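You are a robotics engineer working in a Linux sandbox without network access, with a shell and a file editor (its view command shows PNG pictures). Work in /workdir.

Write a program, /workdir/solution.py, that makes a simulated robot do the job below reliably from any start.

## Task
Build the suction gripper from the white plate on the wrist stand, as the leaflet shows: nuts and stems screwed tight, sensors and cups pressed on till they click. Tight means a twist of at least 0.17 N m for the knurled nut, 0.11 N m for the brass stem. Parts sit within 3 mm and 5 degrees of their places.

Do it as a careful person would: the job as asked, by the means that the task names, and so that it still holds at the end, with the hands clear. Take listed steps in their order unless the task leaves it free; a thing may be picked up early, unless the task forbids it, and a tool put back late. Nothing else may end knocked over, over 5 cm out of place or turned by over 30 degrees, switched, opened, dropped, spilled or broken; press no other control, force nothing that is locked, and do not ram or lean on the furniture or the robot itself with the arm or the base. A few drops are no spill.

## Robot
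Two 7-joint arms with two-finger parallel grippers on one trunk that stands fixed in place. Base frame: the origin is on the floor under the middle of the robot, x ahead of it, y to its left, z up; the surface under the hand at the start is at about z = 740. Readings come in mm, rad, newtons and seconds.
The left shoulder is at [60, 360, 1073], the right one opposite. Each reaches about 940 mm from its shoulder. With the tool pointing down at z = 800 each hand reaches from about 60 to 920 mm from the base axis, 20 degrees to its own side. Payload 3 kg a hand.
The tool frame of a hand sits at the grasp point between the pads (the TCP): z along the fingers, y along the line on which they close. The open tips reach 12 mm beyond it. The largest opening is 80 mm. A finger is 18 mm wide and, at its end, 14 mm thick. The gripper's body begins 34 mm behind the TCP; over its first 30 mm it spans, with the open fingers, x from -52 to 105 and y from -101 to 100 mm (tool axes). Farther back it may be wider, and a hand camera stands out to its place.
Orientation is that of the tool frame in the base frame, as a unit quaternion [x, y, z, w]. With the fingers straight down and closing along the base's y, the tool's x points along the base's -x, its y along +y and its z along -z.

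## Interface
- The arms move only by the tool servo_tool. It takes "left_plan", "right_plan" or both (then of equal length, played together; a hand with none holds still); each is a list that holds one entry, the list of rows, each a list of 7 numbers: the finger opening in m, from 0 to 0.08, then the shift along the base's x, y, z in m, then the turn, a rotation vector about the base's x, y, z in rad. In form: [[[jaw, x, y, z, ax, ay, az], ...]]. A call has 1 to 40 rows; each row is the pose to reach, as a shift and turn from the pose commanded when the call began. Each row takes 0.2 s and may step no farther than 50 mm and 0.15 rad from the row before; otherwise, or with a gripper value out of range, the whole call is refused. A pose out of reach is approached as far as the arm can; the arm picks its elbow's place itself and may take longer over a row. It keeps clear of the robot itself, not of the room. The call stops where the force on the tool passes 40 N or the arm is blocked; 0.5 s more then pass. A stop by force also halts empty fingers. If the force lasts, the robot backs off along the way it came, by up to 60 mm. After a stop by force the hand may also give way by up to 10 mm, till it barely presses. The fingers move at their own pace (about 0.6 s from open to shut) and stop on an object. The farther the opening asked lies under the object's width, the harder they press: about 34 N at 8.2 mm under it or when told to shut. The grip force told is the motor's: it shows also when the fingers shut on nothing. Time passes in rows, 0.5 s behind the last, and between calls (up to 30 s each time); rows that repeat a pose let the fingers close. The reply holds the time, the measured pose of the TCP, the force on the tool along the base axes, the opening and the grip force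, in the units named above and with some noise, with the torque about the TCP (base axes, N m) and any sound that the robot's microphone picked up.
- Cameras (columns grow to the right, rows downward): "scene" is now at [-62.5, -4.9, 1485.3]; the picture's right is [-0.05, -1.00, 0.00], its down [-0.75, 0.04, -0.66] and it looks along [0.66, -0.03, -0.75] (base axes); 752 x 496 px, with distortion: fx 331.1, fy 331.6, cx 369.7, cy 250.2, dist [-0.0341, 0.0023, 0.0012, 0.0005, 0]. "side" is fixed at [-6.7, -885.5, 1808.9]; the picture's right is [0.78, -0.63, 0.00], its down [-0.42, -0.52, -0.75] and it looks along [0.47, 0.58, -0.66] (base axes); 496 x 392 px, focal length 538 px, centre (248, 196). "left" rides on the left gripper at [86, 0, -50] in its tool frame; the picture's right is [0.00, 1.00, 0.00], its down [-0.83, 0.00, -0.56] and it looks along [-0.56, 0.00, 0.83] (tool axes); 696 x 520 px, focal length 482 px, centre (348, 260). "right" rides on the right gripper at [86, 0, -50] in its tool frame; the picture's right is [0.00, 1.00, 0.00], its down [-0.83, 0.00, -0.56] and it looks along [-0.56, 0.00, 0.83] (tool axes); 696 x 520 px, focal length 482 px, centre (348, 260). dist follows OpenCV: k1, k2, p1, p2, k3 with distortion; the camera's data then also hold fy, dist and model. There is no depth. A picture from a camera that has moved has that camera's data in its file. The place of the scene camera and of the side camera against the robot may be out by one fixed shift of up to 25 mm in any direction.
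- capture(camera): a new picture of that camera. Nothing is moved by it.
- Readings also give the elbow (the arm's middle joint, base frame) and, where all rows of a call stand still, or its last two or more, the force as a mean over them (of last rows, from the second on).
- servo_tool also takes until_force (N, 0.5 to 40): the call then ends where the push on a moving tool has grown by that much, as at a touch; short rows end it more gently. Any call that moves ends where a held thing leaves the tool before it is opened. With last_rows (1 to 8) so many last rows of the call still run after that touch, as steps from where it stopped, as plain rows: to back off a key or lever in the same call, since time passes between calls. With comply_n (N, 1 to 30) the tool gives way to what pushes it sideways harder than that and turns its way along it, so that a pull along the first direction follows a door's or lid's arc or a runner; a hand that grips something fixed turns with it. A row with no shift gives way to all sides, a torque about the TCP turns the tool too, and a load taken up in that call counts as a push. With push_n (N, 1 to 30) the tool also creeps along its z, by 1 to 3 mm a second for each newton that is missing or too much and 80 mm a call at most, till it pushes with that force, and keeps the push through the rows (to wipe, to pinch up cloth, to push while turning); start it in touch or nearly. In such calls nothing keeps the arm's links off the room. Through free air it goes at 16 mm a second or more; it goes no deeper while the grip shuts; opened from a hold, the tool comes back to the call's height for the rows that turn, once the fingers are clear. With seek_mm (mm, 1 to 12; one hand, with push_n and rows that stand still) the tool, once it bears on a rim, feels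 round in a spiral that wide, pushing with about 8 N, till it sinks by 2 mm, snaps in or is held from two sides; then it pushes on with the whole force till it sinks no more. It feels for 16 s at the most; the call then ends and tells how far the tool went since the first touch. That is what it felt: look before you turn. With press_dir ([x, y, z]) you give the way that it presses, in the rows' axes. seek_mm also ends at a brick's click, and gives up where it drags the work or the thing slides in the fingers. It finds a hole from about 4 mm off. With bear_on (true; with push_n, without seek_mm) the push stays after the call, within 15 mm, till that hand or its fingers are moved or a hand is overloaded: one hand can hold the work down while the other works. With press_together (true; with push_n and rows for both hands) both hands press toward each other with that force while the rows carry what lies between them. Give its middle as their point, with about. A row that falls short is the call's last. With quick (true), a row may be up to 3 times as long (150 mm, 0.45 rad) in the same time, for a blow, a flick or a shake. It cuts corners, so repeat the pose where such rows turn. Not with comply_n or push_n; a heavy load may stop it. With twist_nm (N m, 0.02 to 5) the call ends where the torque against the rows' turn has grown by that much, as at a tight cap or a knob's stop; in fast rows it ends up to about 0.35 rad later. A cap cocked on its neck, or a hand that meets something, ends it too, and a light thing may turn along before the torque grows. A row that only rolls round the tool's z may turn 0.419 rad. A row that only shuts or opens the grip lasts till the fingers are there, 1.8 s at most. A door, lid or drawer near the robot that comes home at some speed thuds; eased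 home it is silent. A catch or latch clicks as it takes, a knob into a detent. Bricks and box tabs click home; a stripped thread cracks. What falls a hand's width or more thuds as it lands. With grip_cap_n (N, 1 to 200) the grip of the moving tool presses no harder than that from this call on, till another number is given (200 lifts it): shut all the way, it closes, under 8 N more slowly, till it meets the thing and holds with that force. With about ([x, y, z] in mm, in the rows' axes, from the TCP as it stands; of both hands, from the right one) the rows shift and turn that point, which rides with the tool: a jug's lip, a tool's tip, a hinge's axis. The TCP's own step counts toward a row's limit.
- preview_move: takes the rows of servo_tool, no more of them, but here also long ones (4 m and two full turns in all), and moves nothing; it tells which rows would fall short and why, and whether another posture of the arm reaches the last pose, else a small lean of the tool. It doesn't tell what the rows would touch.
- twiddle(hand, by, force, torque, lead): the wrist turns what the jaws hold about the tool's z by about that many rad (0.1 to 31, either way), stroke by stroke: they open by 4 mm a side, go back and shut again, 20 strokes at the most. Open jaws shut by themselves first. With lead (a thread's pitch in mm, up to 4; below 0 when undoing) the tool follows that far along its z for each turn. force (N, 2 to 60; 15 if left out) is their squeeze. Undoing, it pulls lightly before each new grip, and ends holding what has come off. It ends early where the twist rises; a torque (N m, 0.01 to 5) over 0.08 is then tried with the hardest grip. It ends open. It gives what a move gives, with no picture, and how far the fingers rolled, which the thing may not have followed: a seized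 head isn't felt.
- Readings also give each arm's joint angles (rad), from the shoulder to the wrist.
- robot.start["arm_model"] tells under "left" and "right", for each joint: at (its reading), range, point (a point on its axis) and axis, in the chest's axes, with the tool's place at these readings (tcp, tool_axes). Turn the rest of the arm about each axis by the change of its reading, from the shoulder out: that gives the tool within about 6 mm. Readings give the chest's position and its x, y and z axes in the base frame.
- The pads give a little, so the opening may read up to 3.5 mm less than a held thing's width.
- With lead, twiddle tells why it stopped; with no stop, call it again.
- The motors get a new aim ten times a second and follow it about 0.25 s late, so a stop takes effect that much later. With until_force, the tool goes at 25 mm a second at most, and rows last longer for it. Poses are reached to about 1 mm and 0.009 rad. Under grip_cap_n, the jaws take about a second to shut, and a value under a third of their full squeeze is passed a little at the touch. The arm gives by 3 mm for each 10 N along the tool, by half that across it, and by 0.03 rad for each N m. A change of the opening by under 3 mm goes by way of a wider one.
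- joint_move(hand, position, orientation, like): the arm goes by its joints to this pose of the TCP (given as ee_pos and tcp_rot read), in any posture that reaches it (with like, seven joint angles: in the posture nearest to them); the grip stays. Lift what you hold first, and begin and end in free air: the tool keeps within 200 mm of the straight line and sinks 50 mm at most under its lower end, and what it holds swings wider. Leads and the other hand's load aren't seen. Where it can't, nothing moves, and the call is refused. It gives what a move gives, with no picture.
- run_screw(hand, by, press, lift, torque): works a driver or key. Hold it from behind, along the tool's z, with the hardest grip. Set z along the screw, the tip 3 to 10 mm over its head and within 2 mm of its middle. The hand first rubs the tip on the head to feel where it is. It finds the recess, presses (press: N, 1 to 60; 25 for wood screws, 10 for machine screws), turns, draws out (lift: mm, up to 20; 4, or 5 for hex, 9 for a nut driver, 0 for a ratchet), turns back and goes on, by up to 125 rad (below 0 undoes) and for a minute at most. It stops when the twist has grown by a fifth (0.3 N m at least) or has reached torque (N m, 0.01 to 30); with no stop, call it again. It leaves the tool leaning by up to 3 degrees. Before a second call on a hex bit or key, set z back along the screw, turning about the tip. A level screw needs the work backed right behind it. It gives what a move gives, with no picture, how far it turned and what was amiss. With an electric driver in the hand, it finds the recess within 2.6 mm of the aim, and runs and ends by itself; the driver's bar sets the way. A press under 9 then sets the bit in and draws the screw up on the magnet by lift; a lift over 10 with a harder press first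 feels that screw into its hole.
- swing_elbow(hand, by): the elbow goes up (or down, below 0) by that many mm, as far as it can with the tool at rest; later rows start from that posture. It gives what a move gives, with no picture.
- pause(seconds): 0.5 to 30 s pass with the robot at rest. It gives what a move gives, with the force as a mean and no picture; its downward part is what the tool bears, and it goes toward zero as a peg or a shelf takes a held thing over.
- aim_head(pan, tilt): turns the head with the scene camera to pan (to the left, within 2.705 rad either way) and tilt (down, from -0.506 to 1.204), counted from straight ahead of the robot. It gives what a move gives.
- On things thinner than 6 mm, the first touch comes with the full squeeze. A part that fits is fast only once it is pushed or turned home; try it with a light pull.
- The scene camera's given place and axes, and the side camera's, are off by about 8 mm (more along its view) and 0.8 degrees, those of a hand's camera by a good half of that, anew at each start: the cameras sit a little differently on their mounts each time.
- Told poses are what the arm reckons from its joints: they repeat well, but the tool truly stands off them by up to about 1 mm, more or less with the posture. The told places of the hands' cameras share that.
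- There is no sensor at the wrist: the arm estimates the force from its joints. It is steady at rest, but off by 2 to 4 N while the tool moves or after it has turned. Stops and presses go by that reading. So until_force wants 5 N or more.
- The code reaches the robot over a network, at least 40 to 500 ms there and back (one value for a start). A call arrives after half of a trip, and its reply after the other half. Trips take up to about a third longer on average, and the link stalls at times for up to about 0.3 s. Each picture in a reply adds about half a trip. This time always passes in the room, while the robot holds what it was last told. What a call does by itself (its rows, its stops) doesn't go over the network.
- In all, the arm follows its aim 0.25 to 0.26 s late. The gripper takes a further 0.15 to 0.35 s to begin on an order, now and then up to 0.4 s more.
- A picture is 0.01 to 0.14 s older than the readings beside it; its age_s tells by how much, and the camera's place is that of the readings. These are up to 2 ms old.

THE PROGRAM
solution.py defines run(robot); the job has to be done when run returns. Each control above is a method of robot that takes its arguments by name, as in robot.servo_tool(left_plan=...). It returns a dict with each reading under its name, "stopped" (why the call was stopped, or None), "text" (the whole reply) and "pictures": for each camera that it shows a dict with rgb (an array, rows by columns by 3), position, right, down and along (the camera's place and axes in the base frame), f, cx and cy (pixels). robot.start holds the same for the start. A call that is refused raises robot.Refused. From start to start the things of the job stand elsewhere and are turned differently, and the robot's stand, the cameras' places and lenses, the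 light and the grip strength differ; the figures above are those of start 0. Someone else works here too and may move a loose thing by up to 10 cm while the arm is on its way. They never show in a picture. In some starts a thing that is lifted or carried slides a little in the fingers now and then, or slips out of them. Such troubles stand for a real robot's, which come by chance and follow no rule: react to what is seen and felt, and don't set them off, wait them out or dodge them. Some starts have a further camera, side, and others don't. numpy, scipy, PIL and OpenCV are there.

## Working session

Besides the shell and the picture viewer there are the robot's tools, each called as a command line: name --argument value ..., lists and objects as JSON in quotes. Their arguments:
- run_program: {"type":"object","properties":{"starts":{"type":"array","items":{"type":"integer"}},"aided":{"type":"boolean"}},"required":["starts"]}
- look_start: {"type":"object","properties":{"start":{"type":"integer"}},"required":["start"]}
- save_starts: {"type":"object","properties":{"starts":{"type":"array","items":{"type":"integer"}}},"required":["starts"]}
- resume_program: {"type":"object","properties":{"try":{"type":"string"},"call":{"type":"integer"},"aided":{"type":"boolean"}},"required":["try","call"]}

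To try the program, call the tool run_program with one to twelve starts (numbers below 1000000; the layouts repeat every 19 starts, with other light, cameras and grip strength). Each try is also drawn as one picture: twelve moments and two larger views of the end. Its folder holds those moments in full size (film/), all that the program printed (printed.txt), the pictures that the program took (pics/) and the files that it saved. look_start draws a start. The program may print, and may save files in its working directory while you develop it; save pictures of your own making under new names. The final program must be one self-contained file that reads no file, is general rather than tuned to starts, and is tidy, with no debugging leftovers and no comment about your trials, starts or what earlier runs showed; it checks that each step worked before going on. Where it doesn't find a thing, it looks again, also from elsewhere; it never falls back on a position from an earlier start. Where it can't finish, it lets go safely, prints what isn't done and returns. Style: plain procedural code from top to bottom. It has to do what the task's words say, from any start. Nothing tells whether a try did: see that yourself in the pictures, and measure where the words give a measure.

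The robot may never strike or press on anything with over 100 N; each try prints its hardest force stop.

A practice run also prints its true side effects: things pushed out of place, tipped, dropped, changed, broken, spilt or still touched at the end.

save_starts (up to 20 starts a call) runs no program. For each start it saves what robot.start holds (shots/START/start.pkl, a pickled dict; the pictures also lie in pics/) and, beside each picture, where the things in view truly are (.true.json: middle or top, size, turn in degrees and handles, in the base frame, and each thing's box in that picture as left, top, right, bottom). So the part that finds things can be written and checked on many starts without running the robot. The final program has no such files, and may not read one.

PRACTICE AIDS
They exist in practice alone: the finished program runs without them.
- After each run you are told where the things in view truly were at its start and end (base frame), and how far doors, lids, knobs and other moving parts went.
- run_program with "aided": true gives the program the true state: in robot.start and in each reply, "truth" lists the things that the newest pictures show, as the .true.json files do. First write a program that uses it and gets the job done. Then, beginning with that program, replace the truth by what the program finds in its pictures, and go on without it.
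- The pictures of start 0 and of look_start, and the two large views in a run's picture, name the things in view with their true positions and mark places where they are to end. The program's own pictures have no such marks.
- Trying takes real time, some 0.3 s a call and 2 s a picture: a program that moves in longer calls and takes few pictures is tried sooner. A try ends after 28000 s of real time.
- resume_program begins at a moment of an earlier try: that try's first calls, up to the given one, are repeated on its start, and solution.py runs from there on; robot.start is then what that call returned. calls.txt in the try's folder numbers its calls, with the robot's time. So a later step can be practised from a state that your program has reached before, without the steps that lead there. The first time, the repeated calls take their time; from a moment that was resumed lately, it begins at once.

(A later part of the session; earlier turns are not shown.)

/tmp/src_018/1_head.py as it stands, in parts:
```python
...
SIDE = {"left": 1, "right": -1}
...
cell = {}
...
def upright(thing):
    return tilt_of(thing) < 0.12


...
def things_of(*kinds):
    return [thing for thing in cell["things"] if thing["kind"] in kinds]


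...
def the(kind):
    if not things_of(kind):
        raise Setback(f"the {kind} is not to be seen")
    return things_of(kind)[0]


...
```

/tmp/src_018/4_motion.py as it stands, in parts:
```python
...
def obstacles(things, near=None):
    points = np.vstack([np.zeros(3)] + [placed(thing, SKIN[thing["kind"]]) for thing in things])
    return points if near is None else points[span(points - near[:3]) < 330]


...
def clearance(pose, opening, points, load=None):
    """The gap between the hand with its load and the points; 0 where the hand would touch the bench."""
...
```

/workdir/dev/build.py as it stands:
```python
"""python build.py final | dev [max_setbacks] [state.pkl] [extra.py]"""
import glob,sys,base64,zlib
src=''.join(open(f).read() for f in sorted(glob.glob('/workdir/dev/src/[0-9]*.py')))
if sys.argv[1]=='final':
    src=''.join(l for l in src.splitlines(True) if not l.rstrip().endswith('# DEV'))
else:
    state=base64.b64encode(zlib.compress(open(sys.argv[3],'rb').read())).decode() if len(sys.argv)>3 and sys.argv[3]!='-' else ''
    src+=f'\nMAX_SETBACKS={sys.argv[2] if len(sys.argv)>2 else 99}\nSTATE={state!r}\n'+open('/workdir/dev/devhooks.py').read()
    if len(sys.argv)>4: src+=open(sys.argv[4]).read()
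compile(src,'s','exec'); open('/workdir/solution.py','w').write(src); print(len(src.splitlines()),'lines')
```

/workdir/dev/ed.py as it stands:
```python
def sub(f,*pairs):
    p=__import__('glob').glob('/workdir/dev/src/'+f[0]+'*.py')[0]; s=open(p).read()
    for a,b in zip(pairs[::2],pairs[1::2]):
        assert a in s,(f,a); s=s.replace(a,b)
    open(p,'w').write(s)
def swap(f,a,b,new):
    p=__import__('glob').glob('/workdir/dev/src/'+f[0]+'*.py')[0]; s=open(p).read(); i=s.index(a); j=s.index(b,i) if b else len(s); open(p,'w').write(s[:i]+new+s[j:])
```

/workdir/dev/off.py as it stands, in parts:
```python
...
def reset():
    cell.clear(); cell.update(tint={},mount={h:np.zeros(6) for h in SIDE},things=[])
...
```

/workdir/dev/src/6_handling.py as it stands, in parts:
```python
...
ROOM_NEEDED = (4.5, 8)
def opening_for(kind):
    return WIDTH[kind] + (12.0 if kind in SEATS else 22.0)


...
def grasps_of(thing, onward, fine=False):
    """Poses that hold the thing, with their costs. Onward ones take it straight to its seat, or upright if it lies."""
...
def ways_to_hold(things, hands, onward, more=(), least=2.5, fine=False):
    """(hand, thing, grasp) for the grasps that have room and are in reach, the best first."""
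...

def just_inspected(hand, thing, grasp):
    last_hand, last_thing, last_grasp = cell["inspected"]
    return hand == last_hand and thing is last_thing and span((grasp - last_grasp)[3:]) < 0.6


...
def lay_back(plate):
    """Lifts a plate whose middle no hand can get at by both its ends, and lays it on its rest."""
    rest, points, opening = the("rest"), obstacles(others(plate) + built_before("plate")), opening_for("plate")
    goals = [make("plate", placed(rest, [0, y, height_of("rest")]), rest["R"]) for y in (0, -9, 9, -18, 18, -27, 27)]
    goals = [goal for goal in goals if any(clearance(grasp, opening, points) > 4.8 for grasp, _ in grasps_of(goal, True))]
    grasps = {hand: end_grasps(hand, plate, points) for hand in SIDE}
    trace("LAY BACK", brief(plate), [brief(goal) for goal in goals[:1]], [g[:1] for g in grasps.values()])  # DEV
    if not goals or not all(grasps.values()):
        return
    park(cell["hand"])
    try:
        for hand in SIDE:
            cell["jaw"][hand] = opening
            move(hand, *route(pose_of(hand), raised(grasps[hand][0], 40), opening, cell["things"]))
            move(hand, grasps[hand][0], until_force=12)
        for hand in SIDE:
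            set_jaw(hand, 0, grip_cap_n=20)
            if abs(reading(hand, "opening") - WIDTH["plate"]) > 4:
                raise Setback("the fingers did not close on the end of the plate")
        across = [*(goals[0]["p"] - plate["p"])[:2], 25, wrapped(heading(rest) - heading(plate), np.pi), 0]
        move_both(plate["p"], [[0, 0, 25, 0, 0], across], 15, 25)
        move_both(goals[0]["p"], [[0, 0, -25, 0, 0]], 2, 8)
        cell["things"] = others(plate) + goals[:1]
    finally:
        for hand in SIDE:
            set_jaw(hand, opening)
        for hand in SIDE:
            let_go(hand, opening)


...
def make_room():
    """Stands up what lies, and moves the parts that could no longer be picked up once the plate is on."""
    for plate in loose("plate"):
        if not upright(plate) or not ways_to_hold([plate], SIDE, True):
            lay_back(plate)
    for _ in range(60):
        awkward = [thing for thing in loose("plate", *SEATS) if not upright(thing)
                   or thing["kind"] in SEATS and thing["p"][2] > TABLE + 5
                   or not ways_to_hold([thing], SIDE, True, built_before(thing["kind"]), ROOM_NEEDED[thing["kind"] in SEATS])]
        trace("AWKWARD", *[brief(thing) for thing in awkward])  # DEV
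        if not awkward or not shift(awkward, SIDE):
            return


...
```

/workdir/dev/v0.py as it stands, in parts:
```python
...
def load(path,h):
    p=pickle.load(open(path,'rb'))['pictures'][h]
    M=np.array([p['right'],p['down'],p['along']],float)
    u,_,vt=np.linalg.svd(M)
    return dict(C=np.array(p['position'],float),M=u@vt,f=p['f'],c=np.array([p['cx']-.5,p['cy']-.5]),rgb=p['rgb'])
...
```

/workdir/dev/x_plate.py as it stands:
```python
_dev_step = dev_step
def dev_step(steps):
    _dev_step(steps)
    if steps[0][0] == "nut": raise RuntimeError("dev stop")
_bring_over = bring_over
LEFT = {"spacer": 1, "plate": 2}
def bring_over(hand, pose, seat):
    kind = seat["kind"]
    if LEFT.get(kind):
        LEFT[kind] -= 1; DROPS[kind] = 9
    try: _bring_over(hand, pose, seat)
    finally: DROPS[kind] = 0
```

```bash
cd /workdir/dev; cat > /tmp/e.py <<'EOF'
from ed import *
sub('6', '''def just_inspected(hand''', '''def has_room(thing, points, gap):
    return any(clearance(grasp, opening_for(thing["kind"]), points) > gap for grasp, _ in grasps_of(thing, True))


def just_inspected(hand''',
'''    goals = [goal for goal in goals if any(clearance(grasp, opening, points) > 4.8 for grasp, _ in grasps_of(goal, True))]
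''', '''    goals = [goal for goal in goals if has_room(goal, points, ROOM_NEEDED[0] + 0.3)]
''',
'''        if not upright(plate) or not ways_to_hold([plate], SIDE, True):
''', '''        if not upright(plate) or not has_room(plate, obstacles(things_of("stand", "spacer", "rest", "holder")), 2.5):
''')
EOF
PYTHONPATH=. python /tmp/e.py; cat off.py; cat > t29.py <<'EOF'
exec(open('off.py').read())
import glob
for d in sorted(glob.glob('/workdir/runs/01[5-8]_start*')):
    f=sorted(glob.glob(d+'/state*.pkl'),key=lambda f:int(f.split('state')[-1][:-4]))[0]
    reset(); st=pickle.load(open(f,'rb')); cell.update(st)
    p=the('plate'); pts=obstacles(things_of("stand", "spacer", "rest", "holder"))
    print(d[-11:], int(d.split('start')[-1])%19, round(max(clearance(g,78,pts) for g,_ in grasps_of(p,True)),1), end=' | ')
EOF
python t29.py
```

```text
import glob,pickle,json,time,sys,os
src=''.join(open(f).read() for f in sorted(glob.glob('/workdir/dev/src/[0-9]*.py')))
open('/tmp/sol.py','w').write(src); exec(compile(src,'/tmp/sol.py','exec'))
np.set_printoptions(precision=2,suppress=True,linewidth=200)
NAMES={'spacer block':'spacer','white tool plate':'plate','knurled nut':'nut','brass stem':'stem','part sensor':'sensor','suction cup':'cup','stem holder':'holder','plate rest':'rest','leaflet':'leaflet'}
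def reset():
    cell.clear(); cell.update(tint={},mount={h:np.zeros(6) for h in SIDE},things=[])
def loadv(path,h):
    r=pickle.load(open(path,'rb')); v=make_view(h,r['pictures'][h]); v['raw']=r['pictures'][h]['rgb']; v['truth']=r.get('truth',[]); return v
def draw(v,items,c,rad,size=300):
    k=3; im=cv2.resize((255*(v['raw']/255.)**.7).astype(np.uint8),None,fx=k,fy=k,interpolation=cv2.INTER_CUBIC)
    r=int(rad*pixels_per_mm(v,c)*k); m=(project(v,c)+.5)*k-.5
    out=cv2.resize(cv2.getRectSubPix(im,(2*r,2*r),tuple(m)),(size,size),interpolation=cv2.INTER_AREA if 2*r>size else cv2.INTER_CUBIC)
    for t,pieces in items:
        loc,_=outline(v,t,pieces)
        for p in project(v,placed(t,loc)):
            q=((p+.5)*k-.5-m)*size/(2*r)+size/2-.5; cv2.circle(out,tuple(np.round(q).astype(int)),1,(255,0,255),-1)
    return out[...,::-1]
def sheet(ims,n,path='/tmp/a.png'):
    ims=list(ims)
    while len(ims)%n: ims.append(ims[0]*0)
    cv2.imwrite(path,np.vstack([np.hstack(ims[i:i+n]) for i in range(0,len(ims),n)]))
def lv(run,n):
    """load view n of a dev run; sets cell to the state at that picture"""
    r=pickle.load(open(f'/workdir/runs/{run}/v{n:03d}.pkl','rb')); p=dict(r['picture'],rgb=cv2.imdecode(r['png'],1)[...,::-1])
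    cell.update(r['cell']); v=make_view(r['hand'],p); v['raw']=p['rgb']; v['truth']=r['truth'] or []; v['tool']=r['tool']; return v
def brief(t):
    return f"{t['kind']}({t['p'][0]:.1f},{t['p'][1]:.1f},{t['p'][2]:.1f} y{np.degrees(heading(t)):.1f} t{np.degrees(tilt_of(t)):.0f} s{t.get('score', 0):.2f})" if t else None
def trace(*a): print(*a)
def fixup():
    for t in cell["things"]: t.setdefault("moves",0)
def lstate(path,start):
    cell.update(pickle.load(open(path,'rb')))
    fixup()
    class R: pass
    R.start=pickle.load(open(f'/workdir/shots/{start}/start.pkl','rb')); cell['robot']=R
def laststate(d): return max(glob.glob(d+'/state*.pkl'),key=lambda f:int(f.split('state')[1][:-4]))
015_start20 1 5.0 | 015_start26 7 25.0 | 015_start27 8 25.0 | 015_start28 9 8.5 | 016_start21 2 16.3 | 016_start22 3 5.0 | 016_start23 4 25.0 | 016_start24 5 5.0 | 016_start25 6 5.0 | 016_start29 10 5.8 | 016_start30 11 25.0 | 016_start46 8 25.0 | 017_start31 12 8.4 | 017_start32 13 25.0 | 017_start33 14 25.0 | 017_start34 15 5.0 | 017_start35 16 5.0 | 017_start36 17 11.6 | 017_start37 18 9.0 | 017_start42 4 25.0 | 018_start23 4 25.0 | 018_start32 13 25.0 | 018_start36 17 11.8 | 018_start38 0 8.4 | 018_start39 1 5.0 | 018_start41 3 5.0 | 018_start43 5 5.0 | 018_start44 6 5.0 | 
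```

```bash
cd /workdir/dev; sed -i 's/LEFT = .*/LEFT = {"spacer": 2, "plate": 3}/' x_plate.py; python build.py dev 14 - x_plate.py
```

```text
1677 lines
```

run_program --starts '[36,32,23,38,39,41,43,44]' --aided true

```text
start 36: the program ran to its end; ended at 960 s after 601 calls; force stops 0; side effects: none; picture: runs/020_start36/film.png
truly, at the start (base frame, mm): spacer block middle [682.0, -478.0, 749.0], turned -139.0 degrees; white tool plate middle [567.0, -113.0, 756.0], turned -90.0 degrees; knurled nut middle [787.0, 257.0, 747.0], turned 14.0 degrees; knurled nut middle [858.0, 187.0, 747.0], turned 156.0 degrees; brass stem middle [498.0, 124.0, 757.0], turned -36.0 degrees; brass stem middle [790.0, -142.0, 749.0], turned 109.0 degrees; brass stem middle [776.0, 55.0, 757.0], turned 43.0 degrees; brass stem middle [638.0, -111.0, 757.0], turned -163.0 degrees; part sensor middle [568.0, 151.0, 762.0], turned 162.0 degrees; part sensor middle [674.0, 8.0, 762.0], turned -1.0 degrees; suction cup middle [722.0, -393.0, 755.0], turned 86.0 degrees; suction cup middle [816.0, -176.0, 755.0], turned 76.0 degrees; suction cup middle [669.0, -275.0, 755.0], turned 14.0 degrees; suction cup middle [787.0, -244.0, 755.0], turned -117.0 degrees; stem holder middle [690.0, 205.0, 748.0], turned -90.0 degrees; plate rest middle [567.0, -113.0, 746.0], turned -90.0 degrees
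truly, at the end (base frame, mm): spacer block middle [710.0, -100.0, 799.0], turned -90.0 degrees; white tool plate middle [710.0, -99.0, 812.0], turned -90.0 degrees; knurled nut middle [787.0, 257.0, 747.0], turned 14.0 degrees; knurled nut middle [581.0, 216.0, 747.0], turned -133.0 degrees; brass stem middle [498.0, 124.0, 757.0], turned -36.0 degrees; brass stem middle [472.0, 0.0, 757.0], turned -16.0 degrees; brass stem middle [491.0, 53.0, 757.0], turned 42.0 degrees; brass stem middle [472.0, -127.0, 757.0], turned -106.0 degrees; part sensor middle [568.0, 151.0, 762.0], turned 162.0 degrees; part sensor middle [508.0, 198.0, 762.0], turned -2.0 degrees; suction cup middle [472.0, 253.0, 755.0], turned 175.0 degrees; suction cup middle [472.0, -253.0, 755.0], turned 47.0 degrees; suction cup middle [490.0, -181.0, 755.0], turned 14.0 degrees; suction cup middle [490.0, -55.0, 755.0], turned -118.0 degrees; plate rest middle [566.0, -113.0, 746.0], turned -90.0 degrees; leaflet middle [998.0, -97.0, 873.0], turned -96.0 degrees
Setback with the spacer: the spacer has slipped out of the fingers
Setback with the spacer: the spacer has slipped out of the fingers
Setback with the plate: the plate has slipped out of the fingers
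Setback with the plate: the plate has slipped out of the fingers
Setback with the plate: the plate has slipped out of the fingers
time 959.8 calls 601 pictures 160 setbacks 5

start 32: the program ran to its end; ended at 630 s after 356 calls; force stops 0; side effects: none; picture: runs/020_start32/film.png
truly, at the start (base frame, mm): spacer block middle [738.0, -209.0, 749.0], turned -8.0 degrees; white tool plate middle [543.0, -87.0, 756.0], turned -85.0 degrees; knurled nut middle [565.0, 195.0, 747.0], turned -5.0 degrees; knurled nut middle [805.0, 75.0, 747.0], turned 144.0 degrees; brass stem middle [561.0, 252.0, 757.0], turned 104.0 degrees; brass stem middle [766.0, 386.0, 757.0], turned 121.0 degrees; brass stem middle [862.0, 198.0, 757.0], turned -172.0 degrees; brass stem middle [602.0, 150.0, 757.0], turned -2.0 degrees; part sensor middle [742.0, 113.0, 762.0], turned 65.0 degrees; part sensor middle [807.0, 165.0, 762.0], turned 141.0 degrees; suction cup middle [828.0, -107.0, 755.0], turned -42.0 degrees; suction cup middle [512.0, -387.0, 755.0], turned -50.0 degrees; suction cup middle [631.0, -314.0, 755.0], turned 30.0 degrees; suction cup middle [821.0, -352.0, 755.0], turned -143.0 degrees; plate rest middle [543.0, -87.0, 746.0], turned -85.0 degrees; stem holder middle [690.0, 255.0, 748.0], turned -90.0 degrees
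truly, at the end (base frame, mm): spacer block middle [724.0, -154.0, 754.0], turned 17.0 degrees; white tool plate middle [543.0, -87.0, 756.0], turned -85.0 degrees; knurled nut middle [565.0, 195.0, 747.0], turned -5.0 degrees; knurled nut middle [572.0, 163.0, 747.0], turned 156.0 degrees; brass stem middle [561.0, 252.0, 757.0], turned 104.0 degrees; brass stem middle [766.0, 386.0, 757.0], turned 121.0 degrees; brass stem middle [616.0, 126.0, 757.0], turned 128.0 degrees; brass stem middle [615.0, 1.0, 757.0], turned 64.0 degrees; part sensor middle [616.0, 72.0, 762.0], turned 65.0 degrees; part sensor middle [807.0, 165.0, 762.0], turned 141.0 degrees; suction cup middle [491.0, 217.0, 755.0], turned -58.0 degrees; suction cup middle [512.0, -387.0, 755.0], turned -50.0 degrees; suction cup middle [631.0, -314.0, 755.0], turned 30.0 degrees; suction cup middle [821.0, -352.0, 755.0], turned -143.0 degrees; plate rest middle [543.0, -87.0, 746.0], turned -85.0 degrees; leaflet middle [977.0, -68.0, 873.0], turned -93.0 degrees
Setback with the spacer: the nut has slipped out of the fingers
Setback with the spacer: the spacer has slipped out of the fingers
Setback with the spacer: no spacer can be picked up
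Setback with the spacer: no spacer can be picked up
Setback with the spacer: no spacer can be picked up
time 629.5 calls 356 pictures 103 setbacks 5

start 23: the program ran to its end; ended at 1121 s after 599 calls; force stops 0; side effects: none; picture: runs/020_start23/film.png
truly, at the start (base frame, mm): spacer block middle [613.0, -165.0, 749.0], turned 94.0 degrees; white tool plate middle [513.0, -77.0, 756.0], turned -90.0 degrees; knurled nut middle [436.0, 158.0, 747.0], turned -151.0 degrees; knurled nut middle [530.0, 152.0, 747.0], turned -77.0 degrees; brass stem middle [873.0, 232.0, 757.0], turned 23.0 degrees; brass stem middle [726.0, 461.0, 757.0], turned 123.0 degrees; brass stem middle [523.0, 380.0, 757.0], turned 27.0 degrees; brass stem middle [692.0, 108.0, 757.0], turned -147.0 degrees; part sensor middle [724.0, 242.0, 748.0], turned -103.0 degrees; part sensor middle [443.0, 208.0, 762.0], turned 142.0 degrees; suction cup middle [697.0, -166.0, 755.0], turned 74.0 degrees; suction cup middle [763.0, -49.0, 755.0], turned -8.0 degrees; suction cup middle [639.0, -296.0, 755.0], turned -75.0 degrees; suction cup middle [734.0, -338.0, 755.0], turned -126.0 degrees; plate rest middle [513.0, -77.0, 746.0], turned -90.0 degrees; stem holder middle [646.0, 314.0, 748.0], turned -102.0 degrees
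truly, at the end (base frame, mm): 
Setback with the spacer: the spacer has slipped out of the fingers
Setback with the spacer: the nut has slipped out of the fingers
Setback with the spacer: the cup is no longer where it was
Setback with the spacer: no spacer can be picked up
Setback with the spacer: the cup is no longer where it was
Setback with the spacer: no spacer can be picked up
Setback with the spacer: no spacer can be picked up
Setback with the spacer: no spacer can be picked up
time 1121.1 calls 599 pictures 171 setbacks 8

start 38: the program ran to its end; ended at 687 s after 328 calls; force stops 0; side effects: none; picture: runs/020_start38/film.png
truly, at the start (base frame, mm): spacer block middle [708.0, -378.0, 749.0], turned -37.0 degrees; white tool plate middle [520.0, -100.0, 756.0], turned -90.0 degrees; knurled nut middle [554.0, 322.0, 747.0], turned 35.0 degrees; knurled nut middle [431.0, -103.0, 747.0], turned 70.0 degrees; brass stem middle [588.0, 64.0, 757.0], turned 93.0 degrees; brass stem middle [731.0, 91.0, 757.0], turned -7.0 degrees; brass stem middle [443.0, 230.0, 757.0], turned 15.0 degrees; brass stem middle [769.0, -49.0, 757.0], turned -20.0 degrees; part sensor middle [750.0, -91.0, 762.0], turned -29.0 degrees; part sensor middle [734.0, 355.0, 762.0], turned -154.0 degrees; suction cup middle [644.0, -272.0, 755.0], turned -127.0 degrees; suction cup middle [514.0, -337.0, 755.0], turned 83.0 degrees; suction cup middle [754.0, -199.0, 755.0], turned -4.0 degrees; suction cup middle [796.0, -464.0, 755.0], turned -170.0 degrees; stem holder middle [640.0, 205.0, 748.0], turned -90.0 degrees; plate rest middle [520.0, -100.0, 746.0], turned -90.0 degrees
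truly, at the end (base frame, mm): spacer block middle [807.0, -86.0, 764.0], turned 110.0 degrees; white tool plate middle [520.0, -100.0, 756.0], turned -90.0 degrees; knurled nut middle [554.0, 322.0, 747.0], turned 35.0 degrees; knurled nut middle [431.0, -103.0, 747.0], turned 70.0 degrees; brass stem middle [453.0, 145.0, 757.0], turned 93.0 degrees; brass stem middle [525.0, 162.0, 757.0], turned -7.0 degrees; brass stem middle [443.0, 230.0, 757.0], turned 15.0 degrees; brass stem middle [525.0, 234.0, 757.0], turned 43.0 degrees; part sensor middle [436.0, -37.0, 762.0], turned -29.0 degrees; part sensor middle [734.0, 355.0, 762.0], turned -154.0 degrees; suction cup middle [436.0, -252.0, 755.0], turned -128.0 degrees; suction cup middle [514.0, -337.0, 755.0], turned 83.0 degrees; suction cup middle [436.0, 55.0, 755.0], turned -3.0 degrees; suction cup middle [796.0, -464.0, 755.0], turned -170.0 degrees; plate rest middle [520.0, -100.0, 746.0], turned -90.0 degrees; leaflet middle [932.0, -144.0, 873.0], turned -79.0 degrees
Setback with the spacer: the spacer has slipped out of the fingers
Setback with the spacer: the spacer has slipped out of the fingers
Setback with the spacer: no spacer can be picked up
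Setback with the spacer: no spacer can be picked up
Setback with the spacer: no spacer can be picked up
time 685.7 calls 328 pictures 104 setbacks 5

start 39: the program ran to its end; ended at 723 s after 469 calls; force stops 0; side effects: none; picture: runs/020_start39/film.png
truly, at the start (base frame, mm): spacer block middle [547.0, -375.0, 749.0], turned 38.0 degrees; white tool plate middle [535.0, -11.0, 756.0], turned -92.0 degrees; knurled nut middle [538.0, 268.0, 747.0], turned -14.0 degrees; knurled nut middle [426.0, -14.0, 747.0], turned 38.0 degrees; brass stem middle [439.0, 214.0, 757.0], turned 124.0 degrees; brass stem middle [762.0, -86.0, 757.0], turned 149.0 degrees; brass stem middle [628.0, 70.0, 757.0], turned -129.0 degrees; brass stem middle [534.0, 228.0, 757.0], turned -172.0 degrees; part sensor middle [772.0, 207.0, 762.0], turned 68.0 degrees; part sensor middle [736.0, 87.0, 762.0], turned 129.0 degrees; suction cup middle [747.0, -305.0, 755.0], turned -69.0 degrees; suction cup middle [751.0, -159.0, 755.0], turned 49.0 degrees; suction cup middle [439.0, -266.0, 755.0], turned 171.0 degrees; suction cup middle [768.0, -432.0, 755.0], turned 79.0 degrees; plate rest middle [535.0, -11.0, 746.0], turned -92.0 degrees; stem holder middle [640.0, 255.0, 748.0], turned -90.0 degrees
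truly, at the end (base frame, mm): spacer block middle [659.0, -49.0, 799.0], turned 90.0 degrees; white tool plate middle [736.0, -56.0, 749.0], turned -92.0 degrees; knurled nut middle [538.0, 268.0, 747.0], turned -14.0 degrees; knurled nut middle [426.0, -14.0, 747.0], turned 38.0 degrees; brass stem middle [439.0, 214.0, 757.0], turned 124.0 degrees; brass stem middle [436.0, -162.0, 757.0], turned 149.0 degrees; brass stem middle [454.0, 143.0, 757.0], turned -109.0 degrees; brass stem middle [534.0, 228.0, 757.0], turned -172.0 degrees; part sensor middle [772.0, 207.0, 762.0], turned 68.0 degrees; part sensor middle [436.0, 72.0, 762.0], turned 129.0 degrees; suction cup middle [747.0, -305.0, 755.0], turned -69.0 degrees; suction cup middle [509.0, -197.0, 755.0], turned -98.0 degrees; suction cup middle [439.0, -266.0, 755.0], turned 171.0 degrees; suction cup middle [768.0, -432.0, 755.0], turned 79.0 degrees; plate rest middle [535.0, -11.0, 746.0], turned -92.0 degrees; leaflet middle [932.0, -18.0, 873.0], turned -81.0 degrees
Setback with the spacer: the stem has slipped out of the fingers
Setback with the spacer: the spacer has slipped out of the fingers
Setback with the spacer: the spacer is no longer where it was
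Setback with the spacer: the spacer has slipped out of the fingers
Setback with the plate: the plate has slipped out of the fingers
Setback with the plate: no plate can be picked up
Setback with the plate: no plate can be picked up
Setback with the plate: no plate can be picked up
time 723.0 calls 469 pictures 156 setbacks 8

start 41: the program ran to its end; ended at 1226 s after 744 calls; force stops 0; side effects: vg cup1 on the floor; picture: runs/020_start41/film.png
truly, at the start (base frame, mm): spacer block middle [672.0, -233.0, 749.0], turned 38.0 degrees; white tool plate middle [539.0, 37.0, 756.0], turned -95.0 degrees; knurled nut middle [466.0, 311.0, 747.0], turned 112.0 degrees; knurled nut middle [669.0, 235.0, 747.0], turned 51.0 degrees; brass stem middle [483.0, 421.0, 757.0], turned -59.0 degrees; brass stem middle [632.0, 170.0, 757.0], turned -126.0 degrees; brass stem middle [827.0, 336.0, 757.0], turned 158.0 degrees; brass stem middle [545.0, 295.0, 757.0], turned 167.0 degrees; part sensor middle [747.0, 181.0, 762.0], turned 96.0 degrees; part sensor middle [497.0, 255.0, 762.0], turned -100.0 degrees; suction cup middle [773.0, 93.0, 755.0], turned -163.0 degrees; suction cup middle [425.0, -41.0, 755.0], turned -28.0 degrees; suction cup middle [802.0, -303.0, 755.0], turned 88.0 degrees; suction cup middle [728.0, -108.0, 755.0], turned 111.0 degrees; stem holder middle [640.0, 355.0, 748.0], turned -90.0 degrees; plate rest middle [539.0, 37.0, 746.0], turned -95.0 degrees
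truly, at the end (base frame, mm): spacer block middle [660.0, 50.0, 799.0], turned 89.0 degrees; white tool plate middle [660.0, 50.0, 812.0], turned -90.0 degrees; knurled nut middle [466.0, 311.0, 747.0], turned 112.0 degrees; knurled nut middle [435.0, -251.0, 747.0], turned 31.0 degrees; brass stem middle [483.0, 421.0, 757.0], turned -59.0 degrees; brass stem middle [489.0, -214.0, 757.0], turned -126.0 degrees; brass stem middle [827.0, 336.0, 757.0], turned 158.0 degrees; brass stem middle [545.0, 295.0, 757.0], turned 167.0 degrees; part sensor middle [562.0, -72.0, 762.0], turned 154.0 degrees; part sensor middle [497.0, 255.0, 762.0], turned -100.0 degrees; suction cup middle [436.0, -126.0, 755.0], turned -162.0 degrees; suction cup middle [1042.0, 868.0, 15.0], turned -69.0 degrees; suction cup middle [802.0, -303.0, 755.0], turned 88.0 degrees; suction cup middle [562.0, -214.0, 755.0], turned 112.0 degrees; leaflet middle [930.0, -37.0, 873.0], turned -95.0 degrees; plate rest middle [396.0, 38.0, 746.0], turned -113.0 degrees
Setback with the spacer: the spacer has slipped out of the fingers
Setback with the spacer: the spacer has slipped out of the fingers
Setback with the plate: the plate has slipped out of the fingers
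Setback with the plate: the sensor is no longer where it was
Setback with the plate: the plate has slipped out of the fingers
Setback with the plate: the plate has slipped out of the fingers
time 1225.8 calls 744 pictures 202 setbacks 6

start 43: the program ran to its end; ended at 2632 s after 1500 calls; force stops 0; side effects: vg cup0 on the floor; picture: runs/020_start43/film.png
truly, at the start (base frame, mm): spacer block middle [496.0, -415.0, 749.0], turned 108.0 degrees; white tool plate middle [538.0, -89.0, 756.0], turned -95.0 degrees; knurled nut middle [620.0, 121.0, 747.0], turned 94.0 degrees; knurled nut middle [513.0, 292.0, 747.0], turned -140.0 degrees; brass stem middle [841.0, 268.0, 757.0], turned 105.0 degrees; brass stem middle [453.0, 79.0, 757.0], turned 152.0 degrees; brass stem middle [441.0, 283.0, 757.0], turned 148.0 degrees; brass stem middle [746.0, 224.0, 757.0], turned 119.0 degrees; part sensor middle [483.0, 207.0, 762.0], turned -89.0 degrees; part sensor middle [773.0, 43.0, 762.0], turned 80.0 degrees; suction cup middle [419.0, -152.0, 755.0], turned 59.0 degrees; suction cup middle [714.0, -156.0, 755.0], turned 126.0 degrees; suction cup middle [602.0, -322.0, 755.0], turned 12.0 degrees; suction cup middle [746.0, -6.0, 755.0], turned 17.0 degrees; stem holder middle [640.0, 255.0, 748.0], turned -90.0 degrees; plate rest middle [538.0, -89.0, 746.0], turned -95.0 degrees
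truly, at the end (base frame, mm): spacer block middle [660.0, -50.0, 799.0], turned -90.0 degrees; white tool plate middle [660.0, -50.0, 812.0], turned -90.0 degrees; knurled nut middle [526.0, 161.0, 747.0], turned 123.0 degrees; knurled nut middle [513.0, 292.0, 747.0], turned -140.0 degrees; brass stem middle [454.0, 144.0, 757.0], turned 103.0 degrees; brass stem middle [526.0, -270.0, 757.0], turned 176.0 degrees; brass stem middle [441.0, 283.0, 757.0], turned 148.0 degrees; brass stem middle [746.0, 224.0, 757.0], turned 119.0 degrees; part sensor middle [483.0, 207.0, 762.0], turned -89.0 degrees; part sensor middle [468.0, 46.0, 748.0], turned 173.0 degrees; suction cup middle [1043.0, 863.0, 16.0], turned -143.0 degrees; suction cup middle [547.0, -411.0, 755.0], turned -115.0 degrees; suction cup middle [602.0, -322.0, 755.0], turned 12.0 degrees; suction cup middle [436.0, -235.0, 755.0], turned 16.0 degrees; leaflet middle [918.0, -73.0, 873.0], turned -88.0 degrees; plate rest middle [416.0, -87.0, 746.0], turned -107.0 degrees
Setback with the spacer: the spacer has slipped out of the fingers
Setback with the spacer: the spacer has slipped out of the fingers
Setback with the plate: the plate has slipped out of the fingers
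Setback with the plate: the stem is no longer where it was
Setback with the plate: the plate has slipped out of the fingers
Setback with the plate: the plate is no longer where it was
Setback with the plate: the fingers did not close on the end of the plate
Setback with the plate: no hand reaches the place of the plate
Setback with the plate: the plate is no longer where it was
Setback with the plate: the plate has slipped out of the fingers
Setback with the plate: the cup is no longer where it was
Setback with the plate: the plate has slid in the fingers
time 2631.9 calls 1500 pictures 447 setbacks 12

start 44: the program ran to its end; ended at 694 s after 444 calls; force stops 0; side effects: none; picture: runs/020_start44/film.png
truly, at the start (base frame, mm): spacer block middle [472.0, -256.0, 749.0], turned 37.0 degrees; white tool plate middle [546.0, 60.0, 756.0], turned -81.0 degrees; knurled nut middle [427.0, 304.0, 747.0], turned 46.0 degrees; knurled nut middle [664.0, 157.0, 747.0], turned -54.0 degrees; brass stem middle [534.0, 335.0, 757.0], turned 11.0 degrees; brass stem middle [452.0, 40.0, 757.0], turned -132.0 degrees; brass stem middle [730.0, 337.0, 757.0], turned 88.0 degrees; brass stem middle [725.0, 167.0, 757.0], turned 30.0 degrees; part sensor middle [633.0, 212.0, 762.0], turned -68.0 degrees; part sensor middle [704.0, 238.0, 762.0], turned 28.0 degrees; suction cup middle [788.0, 89.0, 755.0], turned -161.0 degrees; suction cup middle [686.0, -146.0, 755.0], turned 148.0 degrees; suction cup middle [607.0, -296.0, 755.0], turned 14.0 degrees; suction cup middle [447.0, -150.0, 755.0], turned 160.0 degrees; stem holder middle [640.0, 355.0, 748.0], turned -90.0 degrees; plate rest middle [546.0, 60.0, 746.0], turned -81.0 degrees
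truly, at the end (base frame, mm): spacer block middle [619.0, -79.0, 749.0], turned 84.0 degrees; white tool plate middle [535.0, 59.0, 756.0], turned -82.0 degrees; knurled nut middle [427.0, 304.0, 747.0], turned 46.0 degrees; knurled nut middle [489.0, -72.0, 747.0], turned 10.0 degrees; brass stem middle [534.0, 335.0, 757.0], turned 11.0 degrees; brass stem middle [452.0, 40.0, 757.0], turned -132.0 degrees; brass stem middle [730.0, 337.0, 757.0], turned 88.0 degrees; brass stem middle [453.0, 107.0, 757.0], turned 30.0 degrees; part sensor middle [452.0, -36.0, 762.0], turned -68.0 degrees; part sensor middle [435.0, 180.0, 762.0], turned 28.0 degrees; suction cup middle [417.0, 234.0, 755.0], turned -162.0 degrees; suction cup middle [508.0, -198.0, 755.0], turned 149.0 degrees; suction cup middle [607.0, -296.0, 755.0], turned 14.0 degrees; suction cup middle [447.0, -150.0, 755.0], turned 160.0 degrees; plate rest middle [546.0, 60.0, 746.0], turned -81.0 degrees; leaflet middle [942.0, 101.0, 873.0], turned -85.0 degrees
Setback with the spacer: the nut is no longer where it was
Setback with the spacer: the spacer has slipped out of the fingers
Setback with the spacer: the spacer has slipped out of the fingers
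Setback with the spacer: no spacer can be picked up
Setback with the spacer: no spacer can be picked up
Setback with the spacer: no spacer can be picked up
time 693.9 calls 444 pictures 135 setbacks 6
```

```bash
cd /workdir/dev; for s in 32 23 38 44; do echo == $s; grep -h "PRACTICE\|leaning spacer\|INSPECT.*spacer" ../runs/020_start$s/trace.txt | cut -c1-230; grep -h SURVEY ../runs/020_start$s/trace.txt | grep -o "spacer([^)]*)" | tr '\n' ' '; echo; done; echo == 39;  grep -h "PRACTICE\|LAY\|leaning\|INSPECT.*spacer" ../runs/020_start39/trace.txt | cut -c1-250;  for s in 36 41 43; do echo == $s; grep -h "PRACTICE DROP plate\|LAY\|leaning plate\|SETBACK" ../runs/020_start$s/trace.txt | sed 's/  */ /g; s/array//g' | cut -c1-230; done
```

```text
== 32
[242 411s p59]   leaning spacer(737.6,-208.9,740.0 y172.4 t0 s0.81) 0.85 flat spacer(737.7,-209.0,739.9 y172.4 t0 s0.81) 0.86
[242 411s p59] INSPECT right spacer(738.5,-208.5,740.0 y172.4 t0 s0.81) -> spacer(737.7,-209.0,739.9 y172.4 t0 s0.81) last view 0.73 [ 0.13 -0.01 -0.  ]
[248 421s p59] PRACTICE DROP spacer 6 10 [ 725.3 -135.7  864.3] bring_over>bring_over>travel>move
spacer(738.6,-208.6,740.0 y172.4 t0 s0.80) spacer(738.5,-208.5,740.0 y172.4 t0 s0.81) spacer(725.8,-153.4,740.0 y16.7 t0 s0.81) spacer(726.3,-153.9,740.0 y16.6 t0 s0.80) spacer(726.2,-153.7,740.0 y16.4 t0 s0.80) 
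== 23
[193 381s p45]   leaning spacer(614.6,-164.1,739.7 y93.8 t0 s0.76) 0.83 flat spacer(614.6,-163.9,739.9 y93.8 t0 s0.76) 0.8
[193 381s p45] INSPECT left spacer(614.7,-166.1,740.0 y94.6 t0 s0.76) -> spacer(614.6,-163.9,739.9 y93.8 t0 s0.76) last view 0.81 [-0.04  0.26  0.  ]
[199 393s p45] PRACTICE DROP spacer 11 14 [661.5  -0.3 865.2] bring_over>bring_over>travel>move
spacer(614.7,-166.1,740.0 y94.6 t0 s0.76) spacer(528.8,25.6,740.0 y74.6 t0 s0.73) spacer(528.3,25.6,740.0 y74.5 t0 s0.72) spacer(528.6,25.4,740.0 y74.8 t0 s0.71) spacer(528.7,25.7,740.0 y75.0 t0 s0.73) spacer(528.4,25.6,740.0 y74.5 t0 s0.71) spacer(528.6,25.4,740.0 y74.7 t0 s0.71) spacer(528.2,25.8,740.0 y74.5 t0 s0.71) 
== 38
[150 306s p39]   leaning spacer(708.5,-377.4,740.1 y143.2 t1 s0.85) 0.82 flat spacer(708.4,-377.5,740.1 y143.2 t0 s0.85) 0.83
[150 306s p39] INSPECT right spacer(709.4,-378.3,740.0 y143.2 t0 s0.85) -> spacer(708.4,-377.5,740.1 y143.2 t0 s0.85) last view 0.64 [ 0.33 -0.14 -0.  ]
[156 319s p39] PRACTICE DROP spacer 3 7 [ 699.7 -329.1  865.1] bring_over>bring_over>travel>move
[199 409s p57]   leaning spacer(733.0,-292.0,740.3 y163.2 t0 s0.84) 0.8 flat spacer(733.0,-292.1,740.2 y163.2 t0 s0.84) 0.81
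[199 409s p57] INSPECT right spacer(733.8,-292.8,740.0 y163.1 t0 s0.84) -> spacer(733.0,-292.1,740.2 y163.2 t0 s0.84) last view 0.65 [0.15 0.01 0.  ]
[205 424s p57] PRACTICE DROP spacer 16 19 [ 661.  -100.1  864.4] bring_over>bring_over>travel>move
spacer(709.4,-378.3,740.0 y143.2 t0 s0.85) spacer(733.8,-292.8,740.0 y163.1 t0 s0.84) spacer(823.1,-81.4,740.0 y109.8 t0 s0.63) spacer(822.7,-81.2,740.0 y109.7 t0 s0.63) spacer(822.9,-81.5,740.0 y109.7 t0 s0.63) 
== 44
[218 346s p59]   leaning spacer(472.4,-256.0,740.3 y37.7 t1 s0.89) 0.89 flat spacer(472.5,-256.3,740.2 y37.7 t0 s0.89) 0.88
[218 346s p59] INSPECT left spacer(471.6,-255.6,740.0 y37.2 t0 s0.89) -> spacer(472.5,-256.3,740.2 y37.7 t0 s0.89) last view 0.81 [-0.14  0.04  0.  ]
[224 354s p59] PRACTICE DROP spacer 2 6 [ 493.1 -222.4  865.3] bring_over>bring_over>travel>move
[280 436s p81]   leaning spacer(470.8,-255.2,740.1 y37.3 t1 s0.90) 0.85 flat spacer(471.1,-255.4,739.9 y37.3 t0 s0.90) 0.81
[280 436s p81] INSPECT right spacer(471.8,-255.3,740.0 y37.0 t0 s0.90) -> spacer(471.1,-255.4,739.9 y37.3 t0 s0.90) last view 0.77 [-0.11  0.2   0.  ]
[286 447s p81] PRACTICE DROP spacer 13 17 [608.5 -34.5 865. ] bring_over>bring_over>travel>move
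spacer(471.8,-255.4,740.0 y37.4 t0 s0.90) spacer(471.6,-255.6,740.0 y37.2 t0 s0.89) spacer(471.8,-255.3,740.0 y37.0 t0 s0.90) spacer(619.9,-77.8,740.0 y83.0 t0 s0.80) spacer(620.1,-77.7,740.0 y82.7 t0 s0.80) spacer(619.6,-78.2,740.0 y83.0 t0 s0.80) 
== 39
[154 246s p47]   leaning spacer(547.1,-375.2,739.3 y37.3 t1 s0.84) 0.87 flat spacer(546.9,-375.1,739.3 y37.3 t0 s0.84) 0.88
[154 246s p47] INSPECT right spacer(546.7,-376.7,740.0 y37.4 t0 s0.84) -> spacer(546.9,-375.1,739.3 y37.3 t0 s0.84) last view 0.8 [ 0.07 -0.16  0.  ]
[160 254s p47] PRACTICE DROP spacer 1 5 [ 552.8 -356.8  865.5] bring_over>bring_over>travel>move
[204 324s p65]   leaning spacer(547.9,-376.3,740.2 y34.1 t1 s0.83) 0.45 flat spacer(548.0,-376.0,740.0 y34.1 t0 s0.83) 0.45
[204 324s p65] INSPECT right spacer(548.0,-377.2,740.0 y34.3 t0 s0.83) -> spacer(548.0,-376.0,740.0 y34.1 t0 s0.83) last view 0.0 [0. 0. 0.]
[242 384s p81]   leaning spacer(610.8,-375.1,739.8 y26.8 t1 s0.81) 0.88 flat spacer(610.8,-374.9,739.8 y26.8 t0 s0.81) 0.88
[242 384s p81] INSPECT right spacer(610.8,-376.5,740.0 y27.2 t0 s0.81) -> spacer(610.8,-374.9,739.8 y26.8 t0 s0.81) last view 0.8 [0.03 0.02 0.  ]
[248 394s p81] PRACTICE DROP spacer 13 17 [ 649.  -127.2  864.8] bring_over>bring_over>travel>move
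[291 459s p99]   leaning spacer(644.5,-174.6,739.7 y50.1 t1 s0.76) 0.81 flat spacer(644.3,-174.4,739.7 y50.2 t0 s0.76) 0.84
[291 459s p99] INSPECT right spacer(644.8,-175.5,740.0 y50.7 t0 s0.76) -> spacer(644.3,-174.4,739.7 y50.2 t0 s0.76) last view 0.8 [ 0.11 -0.09  0.  ]
[317 491s p106]   leaning plate(534.8,-10.4,751.4 y87.6 t0 s0.85) 0.94 flat plate(534.8,-10.4,751.5 y87.6 t0 s0.85) 0.95
[323 501s p106] PRACTICE DROP plate 10 12 [659.9 -50.8 859. ] bring_over>bring_over>travel>move
[355 540s p120] LAY BACK plate(738.1,-57.0,740.0 y87.8 t0 s0.87) ['plate(535.0,-11.8,752.0 y87.5 t0 s0.00)'] [[], [array([ 731.45, -231.86,  754.2 ,    1.53,    0.  ])]]
[429 655s p140] LAY BACK plate(737.9,-57.3,740.0 y87.8 t0 s0.87) ['plate(534.9,-12.2,752.0 y87.5 t0 s0.00)'] [[], [array([ 733.05, -182.2 ,  754.2 ,    1.53,    0.  ])]]
[464 707s p154] LAY BACK plate(738.2,-57.1,740.0 y87.8 t0 s0.88) ['plate(535.1,-12.0,752.0 y87.5 t0 s0.00)'] [[], [array([ 733.4 , -182.02,  754.2 ,    1.53,    0.  ])]]
== 36
[261 436s p54] SETBACK the spacer has slipped out of the fingers @ run>fit_part>bring_over>bring_over>travel>move>send>send
[352 565s p78] SETBACK the spacer has slipped out of the fingers @ run>fit_part>bring_over>bring_over>travel>move>send>send
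[421 668s p103] leaning plate(566.3,-113.2,752.4 y90.0 t3 s0.91) 0.7 flat plate(566.2,-113.4,752.8 y90.0 t0 s0.91) 0.66
[427 678s p103] PRACTICE DROP plate 3 7 [ 620.7 -107.9 858.7] bring_over>bring_over>travel>move
[428 680s p103] SETBACK the plate has slipped out of the fingers @ run>fit_part>bring_over>bring_over>travel>move>send>send
[470 744s p121] leaning plate(566.6,-113.1,752.8 y90.3 t0 s0.91) 0.64 flat plate(566.5,-113.1,752.9 y90.2 t0 s0.91) 0.65
[476 752s p121] PRACTICE DROP plate 0 4 [ 567. -112.9 858.8] bring_over>bring_over>travel>move
[477 754s p121] SETBACK the plate has slipped out of the fingers @ run>fit_part>bring_over>bring_over>travel>move>send>send
[519 815s p139] leaning plate(566.5,-113.6,752.7 y90.1 t1 s0.91) 0.68 flat plate(566.6,-113.6,752.6 y90.1 t0 s0.91) 0.67
[525 824s p139] PRACTICE DROP plate 6 10 [ 674.3 -102.7 859.1] bring_over>bring_over>travel>move
[526 826s p139] SETBACK the plate has slipped out of the fingers @ run>fit_part>bring_over>bring_over>travel>move>send>send
[557 866s p153] LAY BACK plate(635.1,-106.1,740.0 y91.7 t0 s0.78) ['plate(566.5,-112.5,752.0 y90.0 t0 s0.00)'] [[([630.52, 48.82, 754.2 , -1.54, 0. ])], [([ 640.2 , -281.04, 754.2 , 1.6 , 0. ])]]
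[583 928s p157] leaning plate(566.5,-113.7,752.5 y90.0 t1 s0.00) 0.73 flat plate(566.4,-113.7,752.7 y90.0 t0 s0.00) 0.71
== 41
[145 242s p37] leaning plate(539.8,36.6,751.7 y85.1 t0 s0.83) 0.98 flat plate(539.8,36.6,751.7 y85.1 t0 s0.83) 0.98
[163 263s p40] leaning plate(538.1,35.5,751.5 y85.2 t0 s0.83) 0.95 flat plate(538.1,35.5,751.6 y85.2 t0 s0.83) 0.95
[181 285s p43] leaning plate(538.3,36.4,752.0 y85.1 t1 s0.83) 0.98 flat plate(538.2,36.3,751.9 y85.1 t0 s0.83) 0.99
[212 330s p48] SETBACK the spacer has slipped out of the fingers @ run>fit_part>bring_over>bring_over>travel>move>send>send
[250 389s p64] leaning plate(537.6,36.4,751.6 y85.3 t0 s0.81) 0.99 flat plate(537.5,36.5,751.6 y85.3 t0 s0.81) 0.98
[269 410s p68] SETBACK the spacer has slipped out of the fingers @ run>fit_part>bring_over>bring_over>travel>move>send>send
[306 468s p84] leaning plate(537.6,36.0,751.9 y85.2 t2 s0.81) 0.83 flat plate(537.4,36.1,752.0 y85.3 t0 s0.81) 0.83
[346 512s p95] leaning plate(537.4,36.2,752.0 y85.4 t0 s0.81) 0.83 flat plate(537.4,36.2,752.0 y85.4 t0 s0.81) 0.83
[352 523s p95] PRACTICE DROP plate 10 12 [661.1 49.3 858.9] bring_over>bring_over>travel>move
[353 525s p95] SETBACK the plate has slipped out of the fingers @ run>fit_part>bring_over>bring_over>travel>move>send>send
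[386 564s p109] LAY BACK plate(589.7,50.1,752.0 y87.6 t0 s0.77) ['plate(501.6,34.9,752.0 y94.2 t0 s0.00)'] [[([595.28, 184.96, 754.2 , -1.61, 0. ])], [([ 582.82, -114.78, 754.2 , 1.53, 0. ])]]
[408 656s p111] SETBACK the sensor is no longer where it was @ run>fit_part>make_room>shift>inspect
[503 832s p136] leaning plate(502.0,34.8,751.5 y94.0 t2 s0.82) 0.81 flat plate(501.9,34.9,751.5 y94.0 t0 s0.82) 0.81
[509 840s p136] PRACTICE DROP plate 2 6 [541.5 38.8 858.8] bring_over>bring_over>travel>move
[510 842s p136] SETBACK the plate has slipped out of the fingers @ run>fit_part>bring_over>bring_over>travel>move>send>send
[555 913s p154] leaning plate(502.6,34.8,751.6 y94.2 t0 s0.82) 0.98 flat plate(502.5,34.9,751.7 y94.2 t0 s0.82) 0.97
[561 924s p154] PRACTICE DROP plate 9 13 [660.9 49. 859.2] bring_over>bring_over>travel>move
[562 925s p154] SETBACK the plate has slipped out of the fingers @ run>fit_part>bring_over>bring_over>travel>move>send>send
[707 1177s p196] leaning plate(489.4,35.0,747.8 y91.4 t17 s0.78) 0.81 flat plate(490.2,34.6,746.1 y91.3 t0 s0.78) 0.38
[724 1197s p199] leaning plate(396.2,38.7,752.3 y67.0 t0 s0.78) 0.82 flat plate(396.2,38.7,752.3 y67.0 t0 s0.78) 0.81
== 43
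[148 236s p37] leaning plate(537.8,-89.2,752.5 y85.1 t1 s0.82) 0.94 flat plate(537.8,-89.3,752.2 y85.0 t0 s0.82) 0.94
[179 284s p42] SETBACK the spacer has slipped out of the fingers @ run>fit_part>bring_over>bring_over>travel>move>send>send
[228 363s p60] SETBACK the spacer has slipped out of the fingers @ run>fit_part>bring_over>bring_over>travel>move>send>send
[296 468s p85] leaning plate(534.5,-90.9,752.5 y85.2 t1 s0.82) 0.82 flat plate(534.6,-90.8,752.3 y85.2 t0 s0.82) 0.81
[302 478s p85] PRACTICE DROP plate 8 12 [659.5 -49.9 858.3] bring_over>bring_over>travel>move
[303 479s p85] SETBACK the plate has slipped out of the fingers @ run>fit_part>bring_over>bring_over>travel>move>send>send
[448 733s p125] SETBACK the stem is no longer where it was @ run>fit_part>make_room>shift>inspect
[576 967s p162] leaning plate(494.8,-62.9,748.8 y97.7 t18 s0.80) 0.92 flat plate(495.9,-66.4,742.8 y98.0 t0 s0.80) 0.35
[593 987s p165] leaning plate(415.2,-94.4,763.5 y73.5 t8 s0.80) 0.94 flat plate(414.3,-96.1,754.4 y73.8 t0 s0.80) 0.28
[610 1006s p168] leaning plate(412.9,-93.2,763.4 y75.0 t6 s0.80) 0.92 flat plate(413.2,-95.1,752.7 y74.5 t0 s0.80) 0.28
[616 1015s p168] PRACTICE DROP plate 8 12 [564.9 -67.4 879.5] bring_over>bring_over>travel>move
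[617 1017s p168] SETBACK the plate has slipped out of the fingers @ run>fit_part>bring_over>bring_over>travel>move>send>send
[687 1144s p198] leaning plate(519.7,-72.4,764.5 y81.2 t8 s0.68) 0.99 flat plate(517.2,-82.5,753.2 y82.0 t0 s0.68) 0.17
[704 1163s p201] leaning plate(412.5,-92.0,750.5 y73.8 t2 s0.68) 0.13 flat plate(412.9,-90.0,751.9 y73.8 t0 s0.68) 0.15
[704 1163s p201] SETBACK the plate is no longer where it was @ run>fit_part>fetch>inspect
[756 1249s p225] LAY BACK plate(463.7,-100.4,740.0 y65.0 t0 s0.74) ['plate(416.9,-88.1,752.0 y73.9 t0 s0.00)'] [[([537.59, 58.25, 754.2 , -2.01, 0. ])], [([ 389.76, -259. , 754.2 , 1.13, 0. ])]]
[769 1311s p225] SETBACK the fingers did not close on the end of the plate @ run>fit_part>make_room>lay_back
[822 1399s p249] LAY BACK plate(464.0,-101.1,740.0 y65.2 t0 s0.74) ['plate(417.0,-88.2,752.0 y74.0 t0 s0.00)'] [[([537.4, 57.8, 754.2, -2. , 0. ])], [([ 390.57, -259.91, 754.2 , 1.14, 0. ])]]
[841 1475s p249] SETBACK no hand reaches the place of the plate @ run>fit_part>choose_hand
[944 1692s p283] leaning plate(449.0,-98.5,752.4 y59.6 t10 s0.73) 0.85 flat plate(449.8,-98.1,750.4 y59.8 t0 s0.73) 0.48
[961 1710s p286] leaning plate(413.8,-88.9,771.5 y76.5 t10 s0.73) 0.85 flat plate(415.6,-88.9,760.6 y73.7 t0 s0.73) 0.17
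[978 1729s p289] leaning plate(413.7,-90.8,770.6 y77.3 t18 s0.73) 0.77 flat plate(418.3,-84.5,754.3 y74.2 t0 s0.73) 0.27
[995 1748s p292] leaning plate(413.1,-81.4,744.2 y61.6 t20 s0.73) 0.11 flat plate(412.8,-84.5,752.1 y70.9 t0 s0.73) 0.07
[995 1748s p292] SETBACK the plate is no longer where it was @ run>fit_part>fetch>inspect
[1087 1926s p324] leaning plate(438.8,-98.3,752.3 y64.0 t1 s0.75) 0.82 flat plate(438.9,-98.3,752.3 y64.0 t0 s0.75) 0.83
[1093 1935s p324] PRACTICE DROP plate 6 10 [549.7 -74.3 859.4] bring_over>bring_over>travel>move
[1094 1937s p324] SETBACK the plate has slipped out of the fingers @ run>fit_part>bring_over>bring_over>travel>move>send>send
[1237 2211s p366] SETBACK the cup is no longer where it was @ run>fit_part>make_room>shift>inspect
[1300 2331s p394] leaning plate(494.0,-79.0,756.6 y68.7 t4 s0.77) 0.76 flat plate(494.2,-77.5,754.0 y68.0 t0 s0.77) 0.38
[1307 2341s p395] SETBACK the plate has slid in the fingers @ run>fit_part>bring_over>bring_over
[1380 2484s p426] leaning plate(421.8,-87.3,764.8 y72.3 t7 s0.62) 0.87 flat plate(425.4,-74.9,753.4 y71.9 t0 s0.62) 0.12
[1397 2503s p429] leaning plate(418.7,-93.6,764.8 y73.0 t8 s0.62) 0.75 flat plate(418.6,-90.5,754.4 y74.8 t0 s0.62) 0.27
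[1414 2522s p432] leaning plate(418.5,-94.3,764.9 y73.2 t7 s0.62) 0.71 flat plate(419.8,-90.8,753.3 y73.0 t0 s0.62) 0.23
[1431 2540s p435] leaning plate(420.5,-91.7,764.8 y73.1 t8 s0.62) 0.71 flat plate(420.9,-90.1,755.7 y73.0 t0 s0.62) 0.23
[1448 2559s p438] leaning plate(418.8,-93.0,764.4 y72.5 t7 s0.62) 0.78 flat plate(420.4,-91.3,754.7 y70.7 t0 s0.62) 0.25
[1465 2578s p441] leaning plate(416.5,-99.5,764.0 y73.4 t7 s0.62) 0.88 flat plate(416.0,-97.7,755.2 y74.8 t0 s0.62) 0.26
[1482 2597s p444] leaning plate(416.5,-90.2,753.4 y73.9 t1 s0.62) 0.93 flat plate(416.5,-90.2,753.4 y73.9 t0 s0.62) 0.82
```

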